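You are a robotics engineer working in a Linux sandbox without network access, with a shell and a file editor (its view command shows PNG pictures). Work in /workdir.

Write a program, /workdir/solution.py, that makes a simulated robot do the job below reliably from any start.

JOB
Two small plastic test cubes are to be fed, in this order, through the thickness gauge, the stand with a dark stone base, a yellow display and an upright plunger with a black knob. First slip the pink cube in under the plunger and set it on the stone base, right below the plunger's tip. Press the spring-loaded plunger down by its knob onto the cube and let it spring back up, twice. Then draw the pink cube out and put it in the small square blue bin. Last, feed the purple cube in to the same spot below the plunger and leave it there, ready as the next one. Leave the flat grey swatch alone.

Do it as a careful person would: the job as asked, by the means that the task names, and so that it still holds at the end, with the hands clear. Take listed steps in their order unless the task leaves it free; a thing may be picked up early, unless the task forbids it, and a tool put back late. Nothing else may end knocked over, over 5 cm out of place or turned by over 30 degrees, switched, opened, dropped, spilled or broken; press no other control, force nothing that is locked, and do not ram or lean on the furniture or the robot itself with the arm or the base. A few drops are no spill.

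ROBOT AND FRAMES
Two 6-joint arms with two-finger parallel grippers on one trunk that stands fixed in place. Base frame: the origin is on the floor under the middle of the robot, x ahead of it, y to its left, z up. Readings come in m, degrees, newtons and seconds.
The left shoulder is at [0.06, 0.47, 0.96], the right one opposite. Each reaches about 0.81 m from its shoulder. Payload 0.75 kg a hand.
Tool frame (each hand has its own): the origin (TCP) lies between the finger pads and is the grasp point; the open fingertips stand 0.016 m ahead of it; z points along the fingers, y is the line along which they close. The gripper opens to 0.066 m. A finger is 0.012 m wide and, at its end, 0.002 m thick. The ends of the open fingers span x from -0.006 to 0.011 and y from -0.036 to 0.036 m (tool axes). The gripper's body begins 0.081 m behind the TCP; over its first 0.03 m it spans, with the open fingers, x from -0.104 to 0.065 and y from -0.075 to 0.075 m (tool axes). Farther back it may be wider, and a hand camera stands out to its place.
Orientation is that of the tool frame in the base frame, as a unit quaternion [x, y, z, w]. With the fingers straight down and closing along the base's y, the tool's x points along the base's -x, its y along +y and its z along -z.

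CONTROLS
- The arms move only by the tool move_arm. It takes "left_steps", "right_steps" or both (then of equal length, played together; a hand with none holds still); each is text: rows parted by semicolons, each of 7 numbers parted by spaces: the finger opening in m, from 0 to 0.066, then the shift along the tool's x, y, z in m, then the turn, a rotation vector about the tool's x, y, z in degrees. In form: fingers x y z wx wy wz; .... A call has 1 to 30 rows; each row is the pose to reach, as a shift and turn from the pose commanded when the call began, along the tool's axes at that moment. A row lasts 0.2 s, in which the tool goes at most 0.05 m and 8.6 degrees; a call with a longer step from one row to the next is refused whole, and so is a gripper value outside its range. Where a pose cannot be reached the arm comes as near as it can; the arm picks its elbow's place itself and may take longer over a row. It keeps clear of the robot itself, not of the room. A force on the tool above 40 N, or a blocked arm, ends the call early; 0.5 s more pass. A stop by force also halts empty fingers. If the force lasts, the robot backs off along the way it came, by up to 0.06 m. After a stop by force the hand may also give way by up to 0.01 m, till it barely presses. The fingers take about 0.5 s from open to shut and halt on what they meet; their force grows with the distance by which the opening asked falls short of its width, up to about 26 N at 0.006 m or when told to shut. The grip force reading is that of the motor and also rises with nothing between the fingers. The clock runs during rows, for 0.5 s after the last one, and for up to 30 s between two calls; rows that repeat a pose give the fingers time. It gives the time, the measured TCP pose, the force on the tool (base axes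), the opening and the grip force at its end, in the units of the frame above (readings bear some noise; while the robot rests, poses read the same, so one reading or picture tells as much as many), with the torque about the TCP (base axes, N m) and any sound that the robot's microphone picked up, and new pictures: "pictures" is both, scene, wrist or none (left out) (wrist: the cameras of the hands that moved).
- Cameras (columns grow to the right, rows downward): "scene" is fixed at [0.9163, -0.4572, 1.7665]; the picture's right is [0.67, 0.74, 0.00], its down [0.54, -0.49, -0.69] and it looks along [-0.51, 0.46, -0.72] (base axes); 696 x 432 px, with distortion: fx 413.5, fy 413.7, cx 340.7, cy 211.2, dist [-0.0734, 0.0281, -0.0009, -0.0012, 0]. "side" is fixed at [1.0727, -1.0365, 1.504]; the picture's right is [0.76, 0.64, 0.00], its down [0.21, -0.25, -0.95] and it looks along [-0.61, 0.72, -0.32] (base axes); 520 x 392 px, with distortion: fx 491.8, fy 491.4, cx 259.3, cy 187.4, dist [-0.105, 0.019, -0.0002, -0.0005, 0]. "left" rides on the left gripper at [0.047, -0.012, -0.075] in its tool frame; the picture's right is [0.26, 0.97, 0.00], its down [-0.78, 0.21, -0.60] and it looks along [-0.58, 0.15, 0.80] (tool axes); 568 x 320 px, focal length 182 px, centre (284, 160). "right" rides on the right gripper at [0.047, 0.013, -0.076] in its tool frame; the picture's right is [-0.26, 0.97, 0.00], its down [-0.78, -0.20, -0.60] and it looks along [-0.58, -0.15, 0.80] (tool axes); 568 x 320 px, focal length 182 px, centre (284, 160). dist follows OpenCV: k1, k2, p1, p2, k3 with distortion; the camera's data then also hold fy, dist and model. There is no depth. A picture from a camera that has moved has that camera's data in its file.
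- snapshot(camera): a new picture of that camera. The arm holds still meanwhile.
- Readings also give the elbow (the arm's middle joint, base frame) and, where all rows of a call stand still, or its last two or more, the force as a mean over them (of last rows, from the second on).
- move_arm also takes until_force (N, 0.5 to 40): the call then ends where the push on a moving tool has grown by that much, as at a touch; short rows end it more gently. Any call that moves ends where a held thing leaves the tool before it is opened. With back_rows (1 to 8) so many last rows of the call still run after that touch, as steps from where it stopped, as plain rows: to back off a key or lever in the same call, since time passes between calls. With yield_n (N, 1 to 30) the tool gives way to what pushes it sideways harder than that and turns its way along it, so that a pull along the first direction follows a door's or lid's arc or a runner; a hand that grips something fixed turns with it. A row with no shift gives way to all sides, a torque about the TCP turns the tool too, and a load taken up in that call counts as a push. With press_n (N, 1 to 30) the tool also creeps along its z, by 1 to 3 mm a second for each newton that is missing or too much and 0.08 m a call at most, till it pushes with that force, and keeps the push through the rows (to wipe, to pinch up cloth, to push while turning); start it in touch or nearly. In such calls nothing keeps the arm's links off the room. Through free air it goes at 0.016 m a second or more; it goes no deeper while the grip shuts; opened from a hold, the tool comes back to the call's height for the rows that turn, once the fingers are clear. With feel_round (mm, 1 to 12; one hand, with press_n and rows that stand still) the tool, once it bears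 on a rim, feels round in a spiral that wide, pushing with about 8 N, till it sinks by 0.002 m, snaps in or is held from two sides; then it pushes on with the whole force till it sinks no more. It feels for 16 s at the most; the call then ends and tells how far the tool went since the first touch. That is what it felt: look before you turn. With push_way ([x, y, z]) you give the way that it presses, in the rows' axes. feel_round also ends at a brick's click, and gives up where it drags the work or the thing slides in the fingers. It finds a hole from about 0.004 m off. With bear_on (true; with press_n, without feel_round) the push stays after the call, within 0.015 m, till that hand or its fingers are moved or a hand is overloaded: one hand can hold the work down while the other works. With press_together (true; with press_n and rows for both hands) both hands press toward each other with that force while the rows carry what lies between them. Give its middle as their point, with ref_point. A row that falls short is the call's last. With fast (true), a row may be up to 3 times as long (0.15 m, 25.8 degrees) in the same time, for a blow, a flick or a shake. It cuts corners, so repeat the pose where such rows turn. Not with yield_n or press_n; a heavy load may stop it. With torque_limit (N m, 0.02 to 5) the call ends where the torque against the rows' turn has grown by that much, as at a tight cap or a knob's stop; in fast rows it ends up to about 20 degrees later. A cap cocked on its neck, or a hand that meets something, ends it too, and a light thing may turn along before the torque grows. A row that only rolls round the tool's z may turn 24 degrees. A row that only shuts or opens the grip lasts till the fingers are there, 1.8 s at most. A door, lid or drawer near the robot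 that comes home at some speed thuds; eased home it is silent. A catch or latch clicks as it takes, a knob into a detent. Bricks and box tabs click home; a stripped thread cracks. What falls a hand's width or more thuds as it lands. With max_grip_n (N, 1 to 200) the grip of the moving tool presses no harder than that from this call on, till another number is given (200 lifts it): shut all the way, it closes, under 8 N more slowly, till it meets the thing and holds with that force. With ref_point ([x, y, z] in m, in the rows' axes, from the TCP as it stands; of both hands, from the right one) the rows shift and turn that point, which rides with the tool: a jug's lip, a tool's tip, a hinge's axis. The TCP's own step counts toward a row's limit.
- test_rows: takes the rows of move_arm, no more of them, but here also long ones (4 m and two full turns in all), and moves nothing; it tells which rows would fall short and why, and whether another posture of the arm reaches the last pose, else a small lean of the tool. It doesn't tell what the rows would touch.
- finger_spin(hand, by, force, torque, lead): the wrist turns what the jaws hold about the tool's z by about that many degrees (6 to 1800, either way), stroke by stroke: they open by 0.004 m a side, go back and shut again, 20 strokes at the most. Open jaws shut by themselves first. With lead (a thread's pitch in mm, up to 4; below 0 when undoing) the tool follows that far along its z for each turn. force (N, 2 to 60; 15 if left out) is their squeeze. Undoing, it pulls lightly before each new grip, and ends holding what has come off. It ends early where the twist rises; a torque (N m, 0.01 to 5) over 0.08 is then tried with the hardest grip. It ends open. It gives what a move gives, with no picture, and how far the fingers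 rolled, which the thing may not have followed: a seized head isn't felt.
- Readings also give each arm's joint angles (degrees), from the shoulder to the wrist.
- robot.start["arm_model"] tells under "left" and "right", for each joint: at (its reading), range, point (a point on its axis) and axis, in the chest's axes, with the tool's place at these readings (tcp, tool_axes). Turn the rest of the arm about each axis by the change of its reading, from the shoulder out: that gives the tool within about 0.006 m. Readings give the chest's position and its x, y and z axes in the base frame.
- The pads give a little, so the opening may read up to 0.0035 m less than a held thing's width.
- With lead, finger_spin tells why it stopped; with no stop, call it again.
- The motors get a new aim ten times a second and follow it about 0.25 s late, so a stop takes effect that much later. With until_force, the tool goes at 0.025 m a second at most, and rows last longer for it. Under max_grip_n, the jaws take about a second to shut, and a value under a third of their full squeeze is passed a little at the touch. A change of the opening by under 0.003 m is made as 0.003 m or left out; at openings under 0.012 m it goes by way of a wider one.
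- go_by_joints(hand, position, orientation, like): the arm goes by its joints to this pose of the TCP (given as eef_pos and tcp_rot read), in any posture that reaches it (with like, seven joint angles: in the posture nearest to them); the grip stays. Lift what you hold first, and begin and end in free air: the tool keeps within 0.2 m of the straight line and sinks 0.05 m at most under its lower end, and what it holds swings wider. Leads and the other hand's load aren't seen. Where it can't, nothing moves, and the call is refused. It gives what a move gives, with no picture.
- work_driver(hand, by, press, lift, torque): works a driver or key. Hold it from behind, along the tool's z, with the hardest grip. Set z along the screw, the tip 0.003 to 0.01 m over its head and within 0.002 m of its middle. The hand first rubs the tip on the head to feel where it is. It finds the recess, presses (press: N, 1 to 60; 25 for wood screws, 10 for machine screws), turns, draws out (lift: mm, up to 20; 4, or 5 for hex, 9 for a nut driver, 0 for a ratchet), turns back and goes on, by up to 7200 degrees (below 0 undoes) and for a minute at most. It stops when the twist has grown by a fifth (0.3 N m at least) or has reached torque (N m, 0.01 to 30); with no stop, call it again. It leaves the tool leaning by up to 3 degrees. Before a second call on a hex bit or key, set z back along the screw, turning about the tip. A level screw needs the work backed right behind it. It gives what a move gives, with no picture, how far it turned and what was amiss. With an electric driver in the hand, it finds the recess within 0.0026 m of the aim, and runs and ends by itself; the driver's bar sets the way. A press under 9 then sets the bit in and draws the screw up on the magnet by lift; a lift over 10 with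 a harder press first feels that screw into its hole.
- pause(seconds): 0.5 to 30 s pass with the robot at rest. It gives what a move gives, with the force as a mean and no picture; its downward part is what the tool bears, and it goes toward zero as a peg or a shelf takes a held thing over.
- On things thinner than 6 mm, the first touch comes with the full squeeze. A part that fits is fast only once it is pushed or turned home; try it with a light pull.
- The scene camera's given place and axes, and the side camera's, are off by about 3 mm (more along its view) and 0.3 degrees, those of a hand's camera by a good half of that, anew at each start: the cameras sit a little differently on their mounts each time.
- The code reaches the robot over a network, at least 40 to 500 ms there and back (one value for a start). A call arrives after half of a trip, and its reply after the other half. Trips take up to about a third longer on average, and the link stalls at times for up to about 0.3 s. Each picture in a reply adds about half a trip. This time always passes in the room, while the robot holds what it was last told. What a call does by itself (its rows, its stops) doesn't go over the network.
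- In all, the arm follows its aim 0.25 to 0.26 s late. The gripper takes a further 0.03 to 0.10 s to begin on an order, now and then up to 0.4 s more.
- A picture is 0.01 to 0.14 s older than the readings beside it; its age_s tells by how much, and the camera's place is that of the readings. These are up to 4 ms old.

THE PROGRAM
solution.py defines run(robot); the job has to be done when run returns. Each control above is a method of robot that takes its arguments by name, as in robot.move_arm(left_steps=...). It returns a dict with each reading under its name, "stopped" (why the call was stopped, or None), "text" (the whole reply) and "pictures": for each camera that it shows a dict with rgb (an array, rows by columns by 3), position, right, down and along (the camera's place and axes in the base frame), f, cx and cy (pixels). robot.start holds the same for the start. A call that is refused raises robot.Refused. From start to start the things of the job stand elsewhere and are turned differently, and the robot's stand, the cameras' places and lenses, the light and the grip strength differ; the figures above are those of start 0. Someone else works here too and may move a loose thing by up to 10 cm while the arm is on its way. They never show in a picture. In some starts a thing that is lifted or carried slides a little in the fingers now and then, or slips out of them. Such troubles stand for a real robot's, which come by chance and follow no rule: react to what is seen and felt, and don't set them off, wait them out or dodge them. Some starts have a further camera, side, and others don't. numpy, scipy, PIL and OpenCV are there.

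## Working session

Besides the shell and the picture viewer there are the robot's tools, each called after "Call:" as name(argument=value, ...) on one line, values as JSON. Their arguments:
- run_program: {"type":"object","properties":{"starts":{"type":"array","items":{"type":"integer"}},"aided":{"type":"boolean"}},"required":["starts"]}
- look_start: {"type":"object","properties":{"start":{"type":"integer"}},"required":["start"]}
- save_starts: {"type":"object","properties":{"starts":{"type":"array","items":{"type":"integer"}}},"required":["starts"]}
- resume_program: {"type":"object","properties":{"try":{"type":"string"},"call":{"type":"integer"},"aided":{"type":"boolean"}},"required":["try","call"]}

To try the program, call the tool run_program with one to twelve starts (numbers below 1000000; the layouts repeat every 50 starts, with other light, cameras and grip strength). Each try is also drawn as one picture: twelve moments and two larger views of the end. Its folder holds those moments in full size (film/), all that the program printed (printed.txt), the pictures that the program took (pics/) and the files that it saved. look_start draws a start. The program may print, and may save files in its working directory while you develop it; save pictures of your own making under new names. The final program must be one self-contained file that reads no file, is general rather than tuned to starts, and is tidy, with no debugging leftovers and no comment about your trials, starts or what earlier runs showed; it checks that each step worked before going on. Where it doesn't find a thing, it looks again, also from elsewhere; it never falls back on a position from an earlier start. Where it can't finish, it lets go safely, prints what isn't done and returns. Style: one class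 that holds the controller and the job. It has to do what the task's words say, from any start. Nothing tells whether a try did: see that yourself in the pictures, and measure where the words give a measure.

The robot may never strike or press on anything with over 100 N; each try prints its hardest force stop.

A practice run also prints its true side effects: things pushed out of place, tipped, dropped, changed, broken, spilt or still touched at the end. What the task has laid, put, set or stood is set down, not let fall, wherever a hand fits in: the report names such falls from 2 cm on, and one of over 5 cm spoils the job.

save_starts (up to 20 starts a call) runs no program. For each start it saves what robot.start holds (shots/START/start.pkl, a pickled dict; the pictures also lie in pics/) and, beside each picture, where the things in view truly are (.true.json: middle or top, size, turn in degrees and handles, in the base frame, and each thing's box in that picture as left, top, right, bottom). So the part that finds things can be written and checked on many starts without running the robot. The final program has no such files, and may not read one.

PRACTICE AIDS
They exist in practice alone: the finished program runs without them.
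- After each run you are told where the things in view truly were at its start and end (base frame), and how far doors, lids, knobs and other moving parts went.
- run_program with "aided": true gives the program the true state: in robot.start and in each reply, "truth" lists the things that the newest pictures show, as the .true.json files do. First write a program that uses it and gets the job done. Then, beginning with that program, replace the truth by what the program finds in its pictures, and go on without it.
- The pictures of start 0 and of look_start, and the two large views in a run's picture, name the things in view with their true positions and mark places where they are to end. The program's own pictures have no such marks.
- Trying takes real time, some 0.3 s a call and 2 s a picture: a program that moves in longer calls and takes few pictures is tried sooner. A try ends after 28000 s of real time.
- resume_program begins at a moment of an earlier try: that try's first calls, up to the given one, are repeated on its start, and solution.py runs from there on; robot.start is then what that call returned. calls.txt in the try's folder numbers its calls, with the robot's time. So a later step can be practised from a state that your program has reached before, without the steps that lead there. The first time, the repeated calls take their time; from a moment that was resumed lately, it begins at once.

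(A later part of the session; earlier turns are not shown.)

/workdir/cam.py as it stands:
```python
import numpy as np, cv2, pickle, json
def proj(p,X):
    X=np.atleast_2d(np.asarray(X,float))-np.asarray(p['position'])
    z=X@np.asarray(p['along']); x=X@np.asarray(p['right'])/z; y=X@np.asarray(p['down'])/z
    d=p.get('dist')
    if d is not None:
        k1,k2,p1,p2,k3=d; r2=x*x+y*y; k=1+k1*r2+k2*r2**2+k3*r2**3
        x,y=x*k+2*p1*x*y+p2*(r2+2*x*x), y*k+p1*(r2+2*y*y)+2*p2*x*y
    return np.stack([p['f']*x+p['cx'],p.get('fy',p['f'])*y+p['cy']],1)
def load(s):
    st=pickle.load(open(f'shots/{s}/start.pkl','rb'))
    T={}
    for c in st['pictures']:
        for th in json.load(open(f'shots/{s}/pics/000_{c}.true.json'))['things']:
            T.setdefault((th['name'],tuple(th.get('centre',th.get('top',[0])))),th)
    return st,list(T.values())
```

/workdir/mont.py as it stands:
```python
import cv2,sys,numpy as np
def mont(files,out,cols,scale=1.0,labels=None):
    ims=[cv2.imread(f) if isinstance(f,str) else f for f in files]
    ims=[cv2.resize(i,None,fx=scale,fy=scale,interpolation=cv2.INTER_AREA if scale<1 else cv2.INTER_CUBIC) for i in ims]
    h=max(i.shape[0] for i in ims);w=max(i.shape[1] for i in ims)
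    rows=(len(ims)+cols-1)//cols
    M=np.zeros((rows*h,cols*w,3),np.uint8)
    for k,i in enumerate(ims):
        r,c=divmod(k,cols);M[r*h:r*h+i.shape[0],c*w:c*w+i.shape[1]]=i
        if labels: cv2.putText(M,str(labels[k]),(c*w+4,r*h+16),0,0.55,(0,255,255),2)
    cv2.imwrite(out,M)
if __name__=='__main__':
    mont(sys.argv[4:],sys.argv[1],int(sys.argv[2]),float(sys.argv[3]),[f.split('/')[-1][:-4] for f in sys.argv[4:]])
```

View /workdir/w/m.png

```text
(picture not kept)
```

```bash
cd /workdir; cat > base.py <<'E'
import numpy as np, pickle
from scipy.spatial.transform import Rotation as Rot
def tool(az,pitch,roll=0):
    a,p=np.radians([az,pitch])
    z=np.array([np.cos(a)*np.cos(p),np.sin(a)*np.cos(p),-np.sin(p)]); y=np.array([-np.sin(a),np.cos(a),0])
    return np.stack([np.cross(y,z),y,z],1)@Rot.from_euler('z',roll,degrees=True).as_matrix()
class Ex:
    def __init__(s,robot):
        s.r=robot; s.last=robot.start; s.log=[]
        s.cmd={h:s.pose(h) for h in('left','right')}; s.w={h:robot.start[h+'_gripper_width'] for h in s.cmd}
    def pose(s,h): return np.array(s.last[h+'_eef_pos']),Rot.from_quat(s.last[h+'_tcp_rot']).as_matrix()
    def go(s,h,p,R,w=None,step=0.03,hold=1,**kw):
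        if w is not None: s.w[h]=w
        p=np.array(p,float)
        while True:
            p0,R0=s.cmd[h]; d=R0.T@(p-p0); rv=Rot.from_matrix(R0.T@R).as_rotvec(degrees=True)
            n=max(1,int(np.ceil(max(np.linalg.norm(d)/step,np.linalg.norm(rv)/7))))
            m=min(n,28)
            rows=[[s.w[h],*(d*k/n),*(rv*k/n)] for k in list(range(1,m+1))+[m]*hold]
            s.last=s.r.move_arm(**{h+'_steps':';'.join(' '.join(f'{v:.5f}' for v in r) for r in rows)},**kw)
            s.cmd[h]=(p0+R0@d*m/n,R0@Rot.from_rotvec(rv*m/n,degrees=True).as_matrix())
            q,Q=s.pose(h)
            print(h,'cmd',np.round(s.cmd[h][0],4),'err',np.round((q-s.cmd[h][0])*1000,1),np.round(Rot.from_matrix(s.cmd[h][1].T@Q).as_rotvec(degrees=True),1),'F',s.last[h+'_wrist_force'],'J',s.last[h+'_joint angles'],'w',s.last[h+'_gripper_width'],s.last['stopped'])
            if m==n or s.last['stopped']: return s.last
    def snap(s,c,tag=''):
        r=s.r.snapshot(camera=c)
        s.log.append(dict(tag=tag,cam=c,pic=r['pictures'][c],read={k:v for k,v in s.last.items() if k!='pictures'},truth=r.get('truth')))
        return r
    def save(s): pickle.dump(s.log,open('log.pkl','wb'))
E
cat base.py > solution.py; cat >> solution.py <<'E'
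def run(robot):
    e=Ex(robot)
    T=robot.start['truth']
    A=np.array([t for t in T if 'anvil' in t['name']][0]['top'])
    def at(az,dist,z): return [A[0]-dist*np.cos(np.radians(az)),A[1]-dist*np.sin(np.radians(az)),z]
    r=e.go('right',at(45,0.25,1.16),tool(45,90)); print(r['text']); print(r.keys())
    r=e.snap('right'); print(r['text'],r.keys())
    e.go('right',at(45,0.17,1.02),tool(45,65)); e.snap('right')
    e.go('right',at(45,0.12,0.96),tool(45,45)); e.snap('right')
    e.go('right',at(20,0.12,0.96),tool(20,45)); e.snap('right')
    e.go('right',at(0,0.12,0.96),tool(0,45)); e.snap('right')
    e.go('right',at(45,0.12,0.96),tool(45,45))
    e.go('right',at(80,0.13,0.98),tool(80,45)); e.snap('right')
    e.go('right',at(60,0.13,1.08),tool(60,45)); e.snap('right')
    e.go('left',at(-45,0.25,1.16),tool(-45,90)); e.snap('left')
    e.go('left',at(-45,0.15,1.0),tool(-45,55)); e.snap('left')
    e.go('left',at(-70,0.13,0.98),tool(-70,45)); e.snap('left')
    e.go('left',at(-45,0.25,1.1),tool(-45,60))
    e.go('right',[0.33,-0.12,1.08],tool(45,20),w=0.02)
    e.go('left',[0.27,0.0,1.05],tool(-60,45)); e.snap('left')
    e.snap('side'); e.snap('scene')
    e.save()
E
```

```text
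(no output)
```

Call:
run_program(starts=[0], aided=true)

```text
start 0: the program ran to its end; ended at 30 s after 27 calls; force stops 0; side effects: none; picture: runs/004_start0/film.png
truly, at the start (base frame, m): calibration cube middle [0.37, -0.021, 0.87], turned -5.0 degrees; thickness gauge anvil top [0.515, -0.007, 0.891], turned -90.0 degrees; thickness gauge plunger middle [0.511, -0.007, 1.077], slid to -0.0 (shut 0.0, open 0.055); printed tray middle [0.595, -0.211, 0.882], turned 13.0 degrees; calibration cube middle [0.379, -0.112, 0.87], turned -157.0 degrees
truly, at the end (base frame, m): calibration cube middle [0.37, -0.021, 0.87], turned -5.0 degrees; thickness gauge anvil top [0.515, -0.007, 0.891], turned -90.0 degrees; thickness gauge plunger middle [0.511, -0.007, 1.077], slid to -0.0 (shut 0.0, open 0.055); printed tray middle [0.595, -0.211, 0.882], turned 13.0 degrees; calibration cube middle [0.379, -0.112, 0.87], turned -157.0 degrees; thickness gauge zero button middle [0.473, -0.007, 1.012], slid to -0.0 (shut 0.0, open 0.005); thickness gauge middle [0.533, -0.007, 0.972], turned -90.0 degrees; colour swatch middle [0.488, 0.148, 0.862], turned 45.0 degrees; shop rag middle [0.598, 0.116, 0.863], its own corners [[0.598, 0.024, 0.861], [0.604, 0.028, 0.862], [0.6, 0.03, 0.862], [0.592, 0.033, 0.863]], 26% lying open; dryer heat dial middle [0.632, 0.211, 0.9], turned to 0.0 degrees (shut 0.0, open 120.0)
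truly, parts that move: thickness gauge plunger slides from 0 (shut) to 55 (open) mm: -0 at the start, -0 to -0 on the way, -0 at the end; thickness gauge zero button slides from 0 (shut) to 5 (open) mm: -0 at the start, -0 to -0 on the way, -0 at the end; dryer heat dial turns from 0 (shut) to 120 (open) degrees: 0 at the start, 0 to 0 on the way, 0 at the end; filament dryer start button slides from 0 (shut) to 5 (open) mm: -0 at the start, -0 to -0 on the way, -0 at the end; filament dryer lid turns from 0 (shut) to 100 (open) degrees: -0 at the start, -0 to -0 on the way, -0 at the end
, 0.0], [0.0, 1.0, 0.0], [0.0, 0.0, 1.0]]
dict_keys(['stopped', 'text', 'time', 'left_eef_pos', 'left_tcp_rot', 'left_wrist_force', 'left_torque', 'left_gripper_width', 'left_finger_force', 'left_joint angles', 'left_elbow', 'right_eef_pos', 'right_tcp_rot', 'right_wrist_force', 'right_torque', 'right_gripper_width', 'right_finger_force', 'right_joint angles', 'right_elbow', "right joints allow a turn about the tool's z of", 'chest position', 'chest axes', 'truth', 'pictures'])
taken dict_keys(['stopped', 'text', 'taken', 'truth', 'pictures'])
right cmd [ 0.3948 -0.1272  1.02  ] err [ 1.8  0.4 -9.5] [ 0.7  1.3 -0.1] F [9.6, 8.8, 3.6] J [46.0, 9.0, 0.0, 91.4, -1.3, 56.1, 1.5] w 0.066 None
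right cmd [ 0.4301 -0.0919  0.96  ] err [ 0.7 -0.4  2.2] [ 0.3  0.2 -0.4] F [-0.1, 2.2, 6.9] J [45.9, 12.2, 0.0, 105.0, -2.9, 18.0, 2.9] w 0.066 None
right cmd [ 0.4022 -0.048   0.96  ] err [ 0.3 -3.  -3.6] [ 0.4 -0.  -0.4] F [-7.2, -13.5, -0.3] J [60.6, 19.2, 0.0, 95.7, -48.1, 38.7, 71.9] w 0.066 None
right cmd [ 0.395 -0.007  0.96 ] err [ 1.3 -2.5 -4.4] [ 0.4 -0.2 -0.8] F [-7.7, -17.9, -0.9] J [67.2, 32.9, 0.0, 73.2, -47.4, 63.0, 84.9] w 0.066 None
right cmd [ 0.4301 -0.0919  0.96  ] err [  0.1  -0.1 -18. ] [ 0.2  2.3 -0.6] F [11.5, 13.4, -1.7] J [45.9, 14.4, 0.0, 104.9, -2.7, 18.1, 2.7] w 0.066 None
right cmd [ 0.4924 -0.135   0.98  ] err [-2.8 -0.7 -2.4] [ 0.2  0.9 -0.1] F [-15.1, -6.8, -1.5] J [26.0, 21.6, 0.0, 87.1, 45.7, 51.6, -77.1] w 0.066 None
right cmd [ 0.45   -0.1196  1.08  ] err [  2.1   1.2 -18.2] [-0.4  2.   0.3] F [11.5, 7.3, 0.4] J [35.6, 8.4, 0.0, 89.3, 24.2, 44.7, -35.8] w 0.066 None
left cmd [0.3382 0.1698 1.16  ] err [-0.4 -0.4 -1.5] [-0.4  0.3 -0.3] F [-13.4, 16.5, -16.8] J [47.5, 15.6, 0.0, 49.6, -0.4, 115.1, 2.5] w 0.066 None
left cmd [0.4089 0.0991 1.    ] err [-0.2  1.4 -0.2] [-0.3  0.2  0.4] F [2.1, -4.0, 6.0] J [47.3, 9.0, 0.0, 97.0, -2.5, 39.2, 3.4] w 0.066 None
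left cmd [0.4705 0.1152 0.98  ] err [-2.7  1.8 -2. ] [-0.3  0.5  0.3] F [-13.3, 6.4, -1.7] J [31.7, 16.6, 0.0, 94.9, 42.9, 39.0, -65.4] w 0.066 None
left cmd [0.3382 0.1698 1.1   ] err [  1.2  -0.3 -15.2] [-0.5  1.9  0.5] F [3.2, -0.3, -9.4] J [48.0, -8.2, 0.0, 99.0, -2.3, 61.1, 3.2] w 0.066 None
right cmd [ 0.33 -0.12  1.08] err [ 33.8   1.4 -10.9] [-3.   8.  -2.6] F [10.1, 11.2, 0.6] J [49.8, -10.0, 0.0, 120.0, -9.7, 8.3, 9.0] w 0.0195 None
left cmd [ 0.27 -0.    1.05] err [-0.2  4.1 -4.8] [-0.7  1.1  0.3] F [-3.8, 12.7, -2.1] J [68.3, 4.2, 0.0, 98.5, -11.6, 34.4, 15.2] w 0.066 None
```

```bash
cd /workdir; ls runs/004_start0 runs/004_start0/pics; head -c 2500 runs/004_start0/printed.txt; cat runs/004_start0/calls.txt | head -5; python3 -c "
import pickle
from mont import mont
L=pickle.load(open('runs/004_start0/log.pkl','rb'))
mont([l['pic']['rgb'][:,:,::-1].copy() for l in L[:11]],'w/m.png',3,1.15,list(range(11)))
"
```

```text
runs/004_start0:
calls.txt
film
film.png
log.pkl
pics
printed.txt
solution.py

runs/004_start0/pics:
000_left.json
000_left.png
000_right.json
000_right.png
000_scene.json
000_scene.png
000_side.json
000_side.png
002_right.json
002_right.png
004_right.json
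004_right.png
007_right.json
007_right.png
009_right.json
009_right.png
011_right.json
011_right.png
015_right.json
015_right.png
017_right.json
017_right.png
020_left.json
020_left.png
022_left.json
022_left.png
024_left.json
024_left.png
029_left.json
029_left.png
030_side.json
030_side.png
031_scene.json
031_scene.png
right cmd [ 0.3382 -0.1838  1.16  ] err [-0.1 -1.9 -1.1] [0.5 0.3 0.4] F [-12.0, -13.3, -14.1] J [45.8, 12.5, 0.0, 54.2, -0.5, 113.6, 1.0] w 0.066 None
time: 2.8
left_eef_pos: [0.3005, 0.4696, 1.1584]
left_tcp_rot: [-0.001, 1.0, 0.001, -0.003]
left_wrist_force: [-1.3, -0.1, -0.8]
left_torque: [-0.01, 0.05, -0.02]
left_gripper_width: 0.066
left_finger_force: 0.1
left_joint angles: [0.1, -19.3, 0.0, 90.8, -0.1, 108.9, 0.1]
left_elbow: [0.0168, 0.4699, 1.263]
right_eef_pos: [0.3381, -0.1857, 1.1589]
right_tcp_rot: [-0.379, 0.925, -0.005, -0.001]
right_wrist_force: [-12.0, -13.3, -14.1]
right_torque: [0.2, -0.25, -0.04]
right_gripper_width: 0.066
right_finger_force: 0.1
right_joint angles: [45.8, 12.5, 0.0, 54.2, -0.5, 113.6, 1.0]
right_elbow: [0.1458, -0.3821, 1.2399]
right joints allow a turn about the tool's z of: [170.0, -170.0]
chest position: [-0.0, -0.0001, 0.9599]
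chest axes: [[1.0, 0.0, 0.0], [0.0, 1.0, 0.0], [0.0, 0.0, 1.0]]
dict_keys(['stopped', 'text', 'time', 'left_eef_pos', 'left_tcp_rot', 'left_wrist_force', 'left_torque', 'left_gripper_width', 'left_finger_force', 'left_joint angles', 'left_elbow', 'right_eef_pos', 'right_tcp_rot', 'right_wrist_force', 'right_torque', 'right_gripper_width', 'right_finger_force', 'right_joint angles', 'right_elbow', "right joints allow a turn about the tool's z of", 'chest position', 'chest axes', 'truth', 'pictures'])
taken dict_keys(['stopped', 'text', 'taken', 'truth', 'pictures'])
right cmd [ 0.3948 -0.1272  1.02  ] err [ 1.8  0.4 -9.5] [ 0.7  1.3 -0.1] F [9.6, 8.8, 3.6] J [46.0, 9.0, 0.0, 91.4, -1.3, 56.1, 1.5] w 0.066 None
right cmd [ 0.4301 -0.0919  0.96  ] err [ 0.7 -0.4  2.2] [ 0.3  0.2 -0.4] F [-0.1, 2.2, 6.9] J [45.9, 12.2, 0.0, 105.0, -2.9, 18.0, 2.9] w 0.066 None
right cmd [ 0.4022 -0.048   0.96  ] err [ 0.3 -3.  -3.6] [ 0.4 -0.  -0.4] F [-7.2, -13.5, -0.3] J [60.6, 19.2, 0.0, 95.7, -48.1, 38.7, 71.9] w 0.066 None
right cmd [ 0.395 -0.007  0.96 ] err [ 1.3 -2.5 -4.4] [ 0.4 -0.2 -0.8] F [-7.7, -17.9, -0.9] J [67.2, 32.9, 0.0, 73.2, -47.4, 63.0, 84.9] w 0.066 None
right cmd [ 0.4301 -0.0919  0.96  ] err [  0.1  -0.1 -18. ] [ 0.2  2.3 -0.6] F [11.5, 13.4, -1.7] J [45.9, 14.4, 0.0, 104.9, -2.7, 18.1, 2.7] w 0.066 None
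right cmd [ 0.4924 -0.135   0.98  ] err [-2.8 -0.7 -2.4] [ 0.2  0.9 -0.1] F [-15.1, -6.8, -1.5] J [26.0, 21.6, 0.0, 87.1, 45.7, 51.6, -77.1] w 0.066 None
right cmd [ 0.45   -0.1196  1.08  ] err [  2.1   1.2 -18.2] [-0.4  2.   0.3] F [11.5, 7.3, 0.4] J [35.6, 8.4, 0.0, 89.3, 24.2, 44.7, -351 2.8 s move_arm
2 2.9 s snapshot
3 4.9 s move_arm
4 5.0 s snapshot
5 6.4 s move_arm
```

View /workdir/w/m.png

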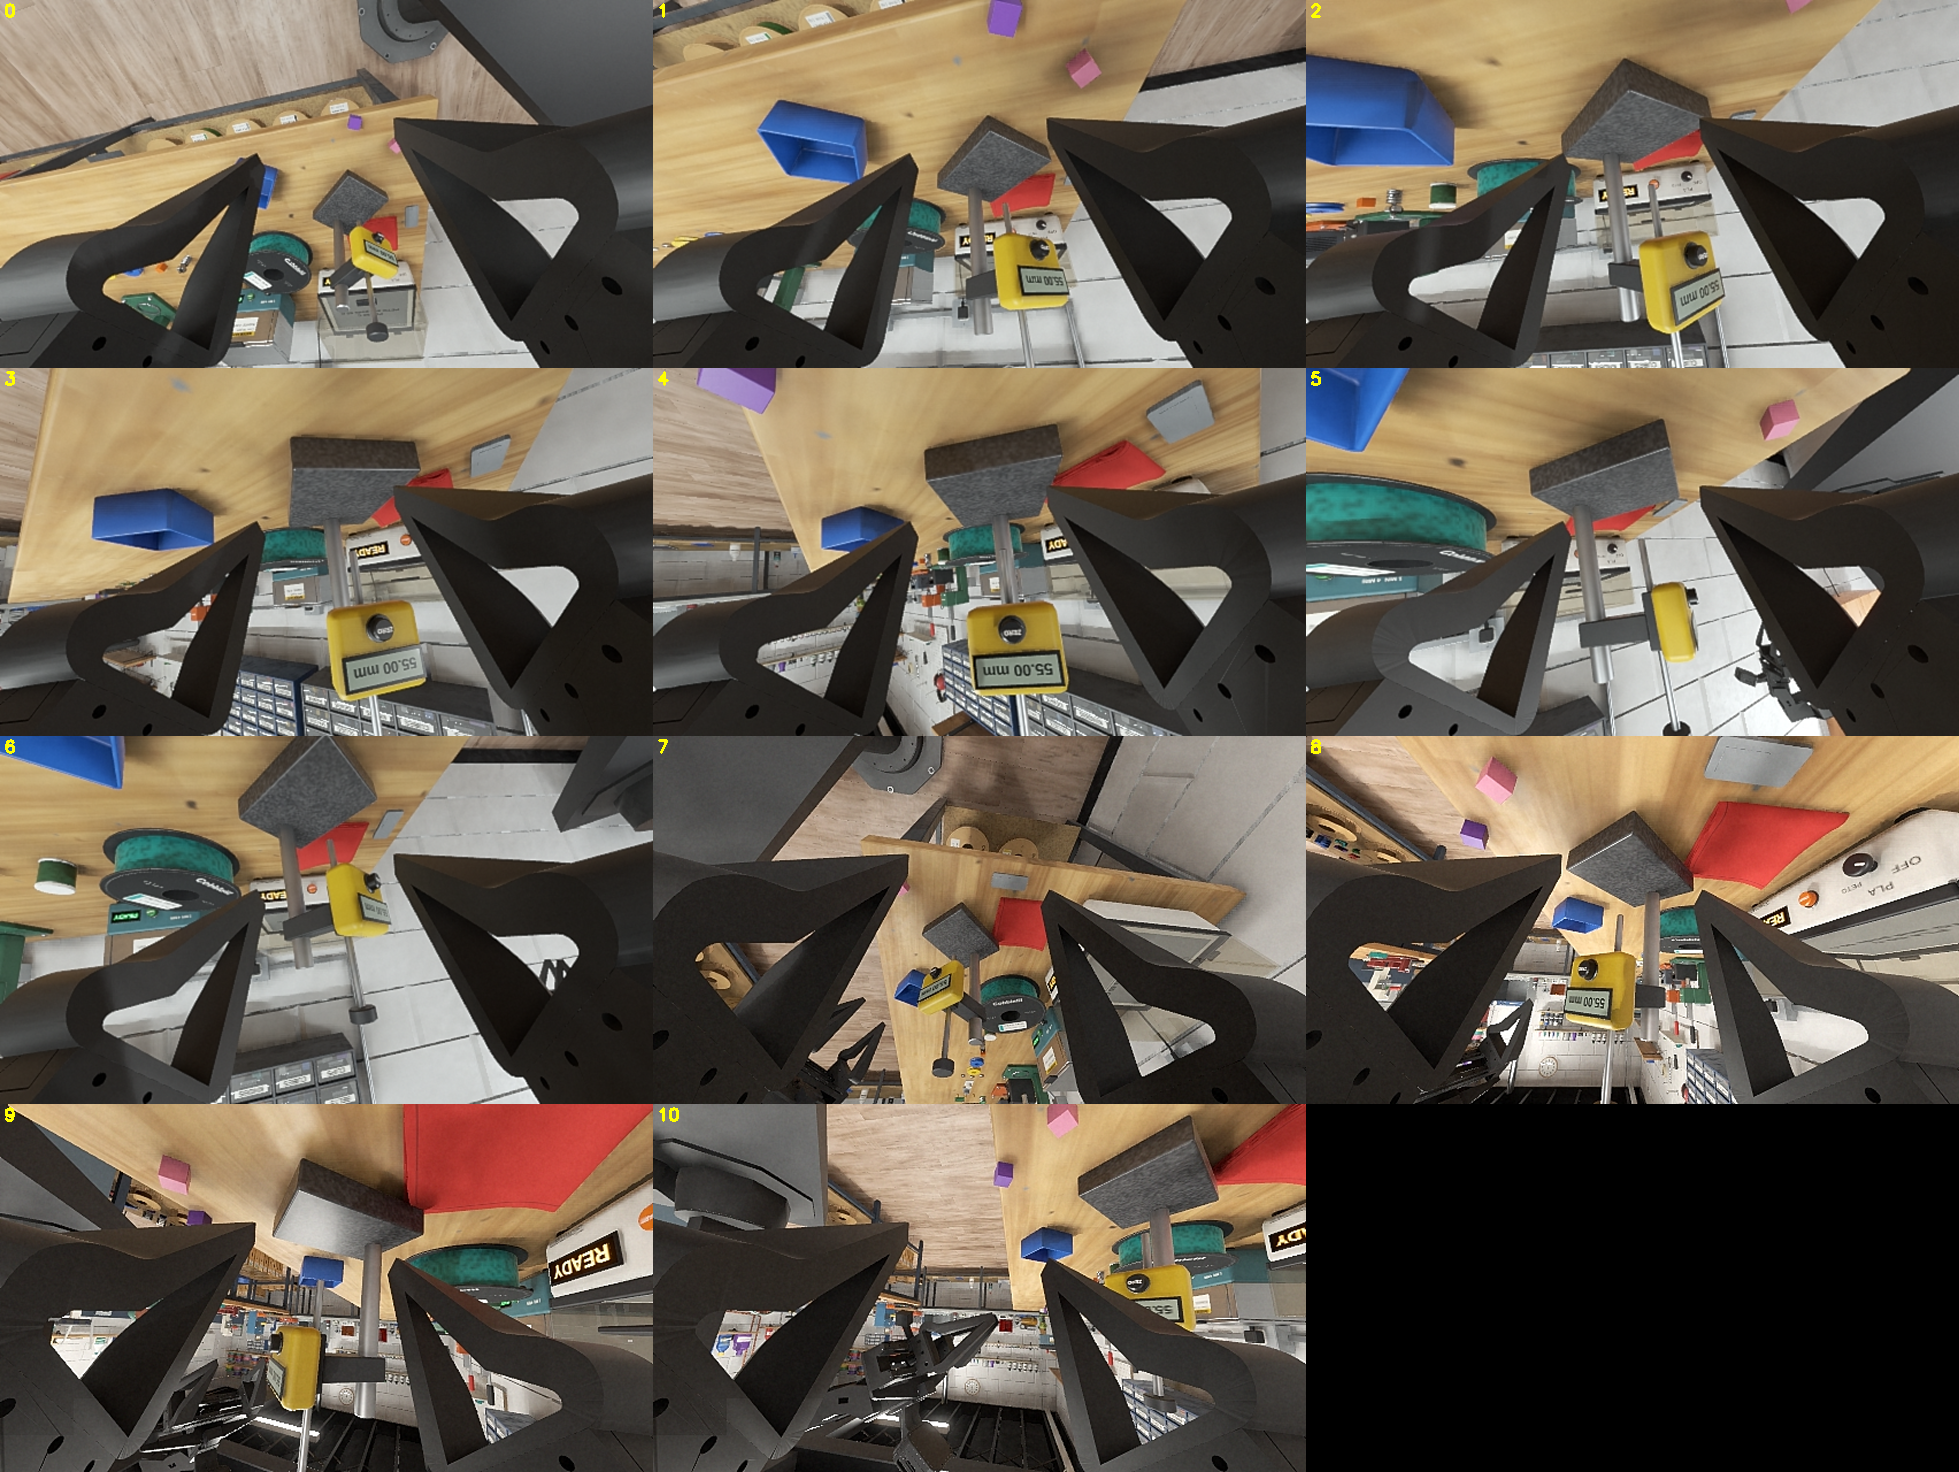

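```bash
cd /workdir; python3 -c "
import pickle,cv2,numpy as np
from mont import mont
L=pickle.load(open('runs/004_start0/log.pkl','rb'))
g=lambda i:L[i]['pic']['rgb'][:,:,::-1]
gam=lambda im:(255*(im/255.)**0.55).astype(np.uint8)
a=cv2.resize(g(5)[30:320,170:370],None,fx=3,fy=3,interpolation=cv2.INTER_CUBIC)
b=cv2.resize(g(4)[30:320,210:410],None,fx=3,fy=3,interpolation=cv2.INTER_CUBIC)
c=cv2.resize(gam(g(11))[115:260,210:310+20],None,fx=6,fy=6,interpolation=cv2.INTER_CUBIC)
cv2.imwrite('w/m.png',np.hstack([a,b,c]))
print(L[5]['truth'])
"
```

```text
[{'name': 'calibration cube', 'centre': [0.37, -0.021, 0.87], 'size': [0.02, 0.02, 0.02], 'yaw': -5.0, 'tilt': 0, 'foot_top_z': [0.86, 0.88]}, {'name': 'thickness gauge anvil', 'top': [0.515, -0.007, 0.891], 'size': [0.06, 0.06], 'yaw': -90.0}, {'name': 'thickness gauge plunger', 'centre': [0.511, -0.007, 1.077], 'handles': [[0.509, -0.007, 1.138]], 'moves': 'slides', 'axis': [0.02, 0.0, -1.0], 'now': -0.0, 'shut_open': [0.0, 0.055]}, {'name': 'printed tray', 'centre': [0.595, -0.211, 0.882], 'size': [0.082, 0.082, 0.045], 'yaw': 13.0, 'tilt': 0, 'foot_top_z': [0.86, 0.905]}, {'name': 'calibration cube', 'centre': [0.379, -0.112, 0.87], 'size': [0.02, 0.02, 0.02], 'yaw': -157.0, 'tilt': 0, 'foot_top_z': [0.86, 0.88]}, {'name': 'thickness gauge zero button', 'centre': [0.473, -0.007, 1.012], 'handles': [[0.468, -0.007, 1.012]], 'moves': 'slides', 'axis': [1.0, 0.0, 0.02], 'now': -0.0, 'shut_open': [0.0, 0.005]}, {'name': 'thickness gauge', 'centre': [0.533, -0.007, 0.972], 'size': [0.11, 0.14, 0.22], 'yaw': -90.0, 'tilt': 1, 'foot_top_z': [0.86, 1.083]}, {'name': 'shop rag', 'centre': [0.598, 0.116, 0.863], 'corners': [[0.597, 0.209, 0.862], [0.507, 0.116, 0.861], [0.598, 0.024, 0.861], [0.688, 0.118, 0.861]], 'top_z': 0.877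, 'own_corners': [[0.598, 0.024, 0.861], [0.604, 0.028, 0.862], [0.6, 0.03, 0.862], [0.592, 0.033, 0.863]], 'lies_open': 0.26}, {'name': 'colour swatch', 'centre': [0.488, 0.148, 0.862], 'size': [0.07, 0.03, 0.005], 'yaw': 45.0, 'tilt': 0, 'foot_top_z': [0.86, 0.865]}, {'name': 'damp spool', 'centre': [0.808, -0.054, 0.892], 'size': [0.196, 0.196, 0.064], 'yaw': 65.0, 'tilt': 0, 'foot_top_z': [0.86, 0.924]}, {'name': 'filament dryer start button', 'centre': [0.688, 0.167, 0.905], 'handles': [[0.684, 0.164, 0.905]], 'moves': 'slides', 'axis': [0.71, 0.71, 0.0], 'now': -0.0, 'shut_open': [0.0, 0.005]}, {'name': 'dryer heat dial', 'centre': [0.632, 0.211, 0.9], 'handles': [[0.63, 0.209, 0.9]], 'moves': 'turns', 'axis': [0.71, 0.71, 0.0], 'pivot': [0.642, 0.221, 0.9], 'now': 0.0, 'shut_open': [0.0, 120.0]}, {'name': 'spent desiccant pod', 'centre': [0.912, -0.191, 0.883], 'size': [0.04, 0.04, 0.046], 'yaw': 45.0, 'tilt': 0, 'foot_top_z': [0.86, 0.906]}]
```

View /workdir/w/m.png

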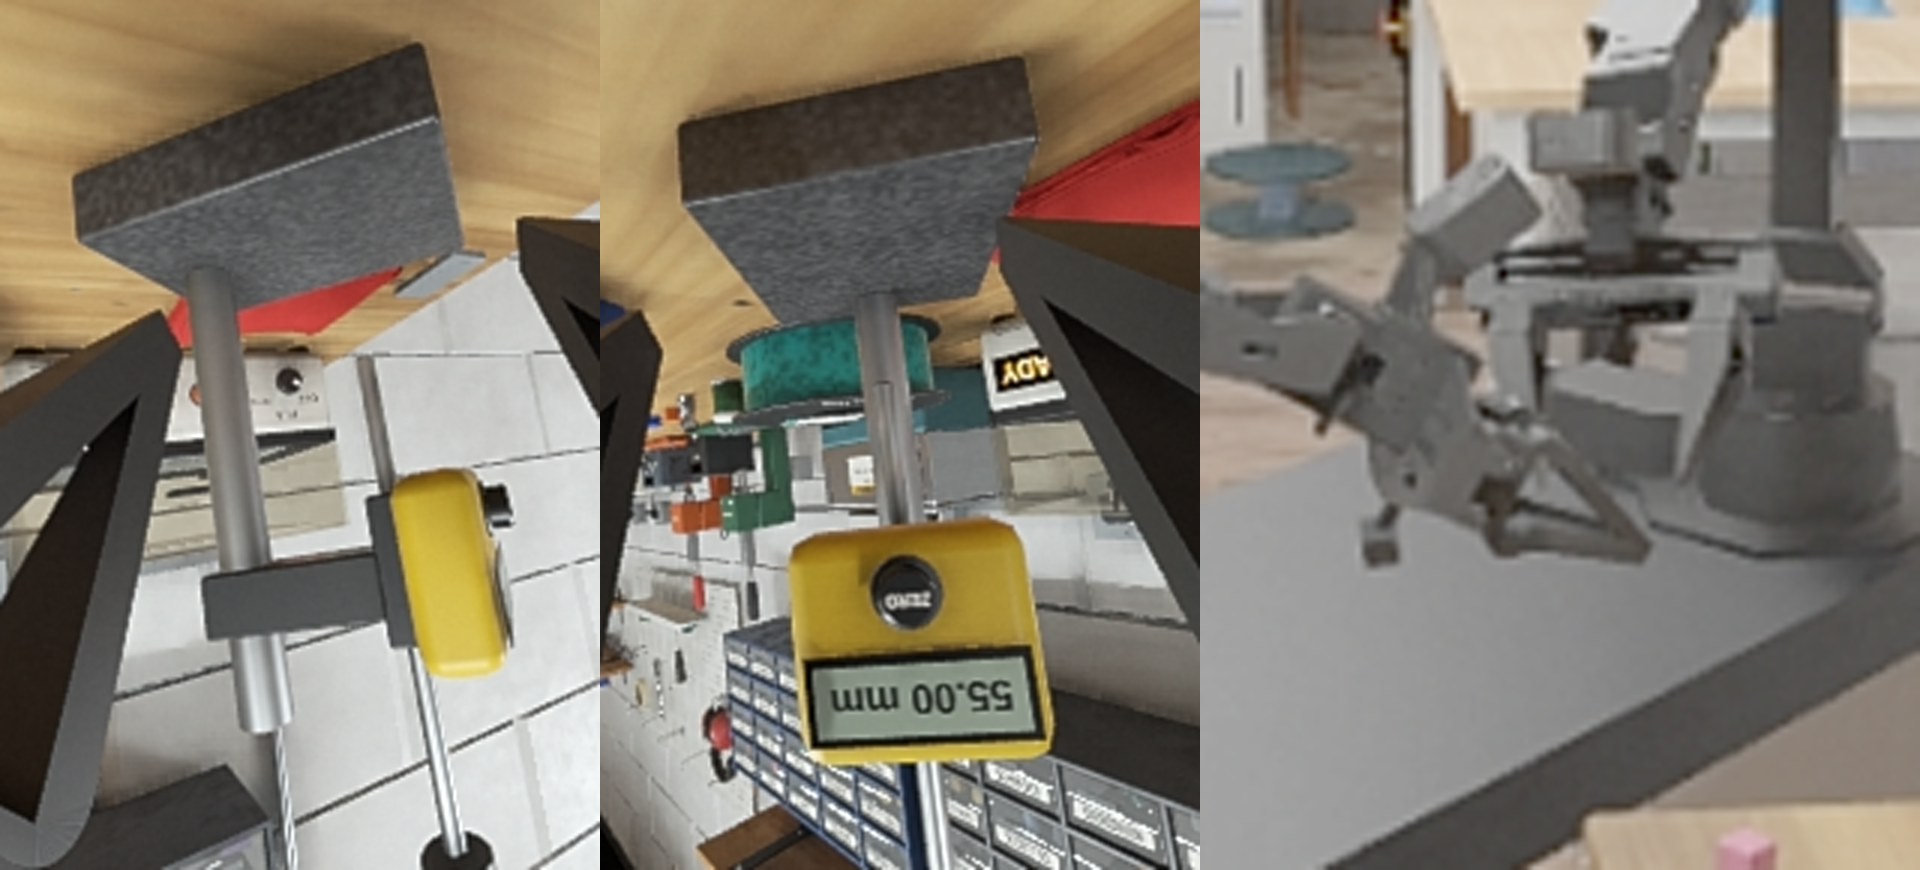

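```bash
cd /workdir; cat > fit0.py <<'E'
import numpy as np, cv2, pickle
from scipy.spatial.transform import Rotation as Rot
from scipy.optimize import least_squares
from cam import proj
def H(R,t):
    M=np.eye(4);M[:3,:3]=R;M[:3,3]=t;return M
def ex(d): return H(Rot.from_rotvec(d[3:]).as_matrix(),d[:3])
def camT(p):
    R=np.stack([p['right'],p['down'],p['along']],1); return H(Rot.from_matrix(R).as_matrix(),p['position'])
def pr(T,X,f=181.5):
    Y=(X-T[:3,3])@T[:3,:3]; return Y[:,:2]/Y[:,2:]*f+[283.5,159.5]
G=H(Rot.from_euler('y',-1.3,degrees=True).as_matrix(),[0.5148,-0.007,0.891])
if __name__=='__main__':
    L=pickle.load(open('runs/004_start0/log.pkl','rb'))
    # hand-picked corners of the base in two crops
    def c5(u,v): return [170+(u+.5)/3-.5,30+(v+.5)/3-.5]
    def c4(u,v): return [210+(u-600+.5)/3-.5,30+(v+.5)/3-.5]
    O5=[([-.05,-.055,-.03],c5(421,41)),([-.05,-.055,0],c5(439,116)),([.09,-.055,-.03],c5(73,176)),([.09,-.055,0],c5(77,239)),([-.05,.055,0],c5(463,249)),([0,0,.055],c5(365,355)),([0,0,.247],c5(455,851))]
    O4=[([-.05,-.055,-.03],c4(678,125)),([-.05,-.055,0],c4(683,203)),([-.05,.055,-.03],c4(1024,56)),([-.05,.055,0],c4(1039,136)),([.09,.055,0],c4(979,291)),([0,0,.055],c4(884,381))]
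    Ts={}
    for i,O in((5,O5),(4,O4)):
        T0=np.linalg.inv(G)@camT(L[i]['pic']); X=np.array([o[0] for o in O]);U=np.array([o[1] for o in O])
        r=least_squares(lambda d:(pr(T0@ex(d),X)-U).ravel(),np.zeros(6)); Ts[i]=T0@ex(r.x)
        print(i,np.round(r.x[:3]*1000,1),np.round(np.degrees(r.x[3:]),1),np.round(r.fun,1))
    def hit(i,uv,ax,val):
        T=Ts[i]; d=T[:3,:3]@np.r_[(np.array(uv)-[283.5,159.5])/181.5,1]; return np.round((T[:3,3]+d*(val-T[ax,3])/d[ax])*1000,1)
    for n,uv in dict(col_l=(190,275),col_r=(224,268),coltop_l=(241,730),coltop_r=(292,722),kn_l=(419,850),kn_r=(491,850),pl_l=(360,357),pl_r=(371,355)).items(): print(n,hit(5,c5(*uv),1,0))
    for n,uv in dict(a=(203,577),b=(208,640),c=(372,560),d=(381,622),e=(368,496),f=(390,648)).items(): print(n,hit(5,c5(*uv),1,-.012))
    for n,uv in dict(back=(402,560),front=(497,570),bot=(440,470),top=(460,677),btn=(513,505)).items(): print(n,hit(5,c5(*uv),1,-.03 if n!='btn' else -.008))
    for n,uv in dict(l=(795,640),r=(1040,640),top=(930,764),bot=(900,535),b1=(803,659),b2=(1037,643),b3=(1046,741),b4=(812,749),p1=(813,668),p2=(1028,655),p3=(1034,732),p4=(820,741),bt=(907,595)).items(): print(n,hit(4,c4(*uv),0,-.037))
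E
python3 fit0.py
```

```text
5 [-7.8 -1.9 -6.8] [-0.1  4.3 -2.2] [-0.1 -0.3 -0.   1.7 -0.1 -1.4  1.   1.1 -0.3 -1.2 -0.9 -1.3  0.3  0.7]
4 [-5.4  4.  -0.2] [-0.3  1.1 -3.5] [ 0.1 -0.8  0.4  1.2 -0.6 -1.7  0.2  1.5 -0.1  1.1 -0.1 -1. ]
col_l [75.6  0.  -0.7]
col_r [57.6  0.   0.9]
coltop_l [ 80.5   0.  200.9]
coltop_r [ 57.1   0.  199. ]
kn_l [ 13.6   0.  246. ]
kn_r [-12.9   0.  245.9]
pl_l [ 1.5  0.  57.2]
pl_r [-3.3  0.  57.5]
a [ 81.8 -12.  135.9]
b [ 83.2 -12.  160.9]
c [  8.7 -12.  138.4]
d [  9.5 -12.  161.1]
e [  5.8 -12.  114.4]
f [  7.8 -12.  170.6]
back [ -6.5 -30.  137. ]
front [-37.2 -30.  144.2]
bot [-25.4 -30.  109.2]
top [-18.4 -30.  176. ]
btn [-46.6  -8.  126.4]
l [-37.  -35.1 136.4]
r [-37.   34.2 140.9]
top [-37.   -0.3 171.1]
bot [-37.   -0.5 109.2]
b1 [-37.  -33.3 141.8]
b2 [-37.   33.3 141.6]
b3 [-37.   31.4 166.6]
b4 [-37.  -33.2 166. ]
p1 [-37.  -30.6 144.4]
p2 [-37.   30.4 144.6]
p3 [-37.   28.7 164.2]
p4 [-37.  -30.6 164. ]
bt [-37.   -0.7 126.2]
```

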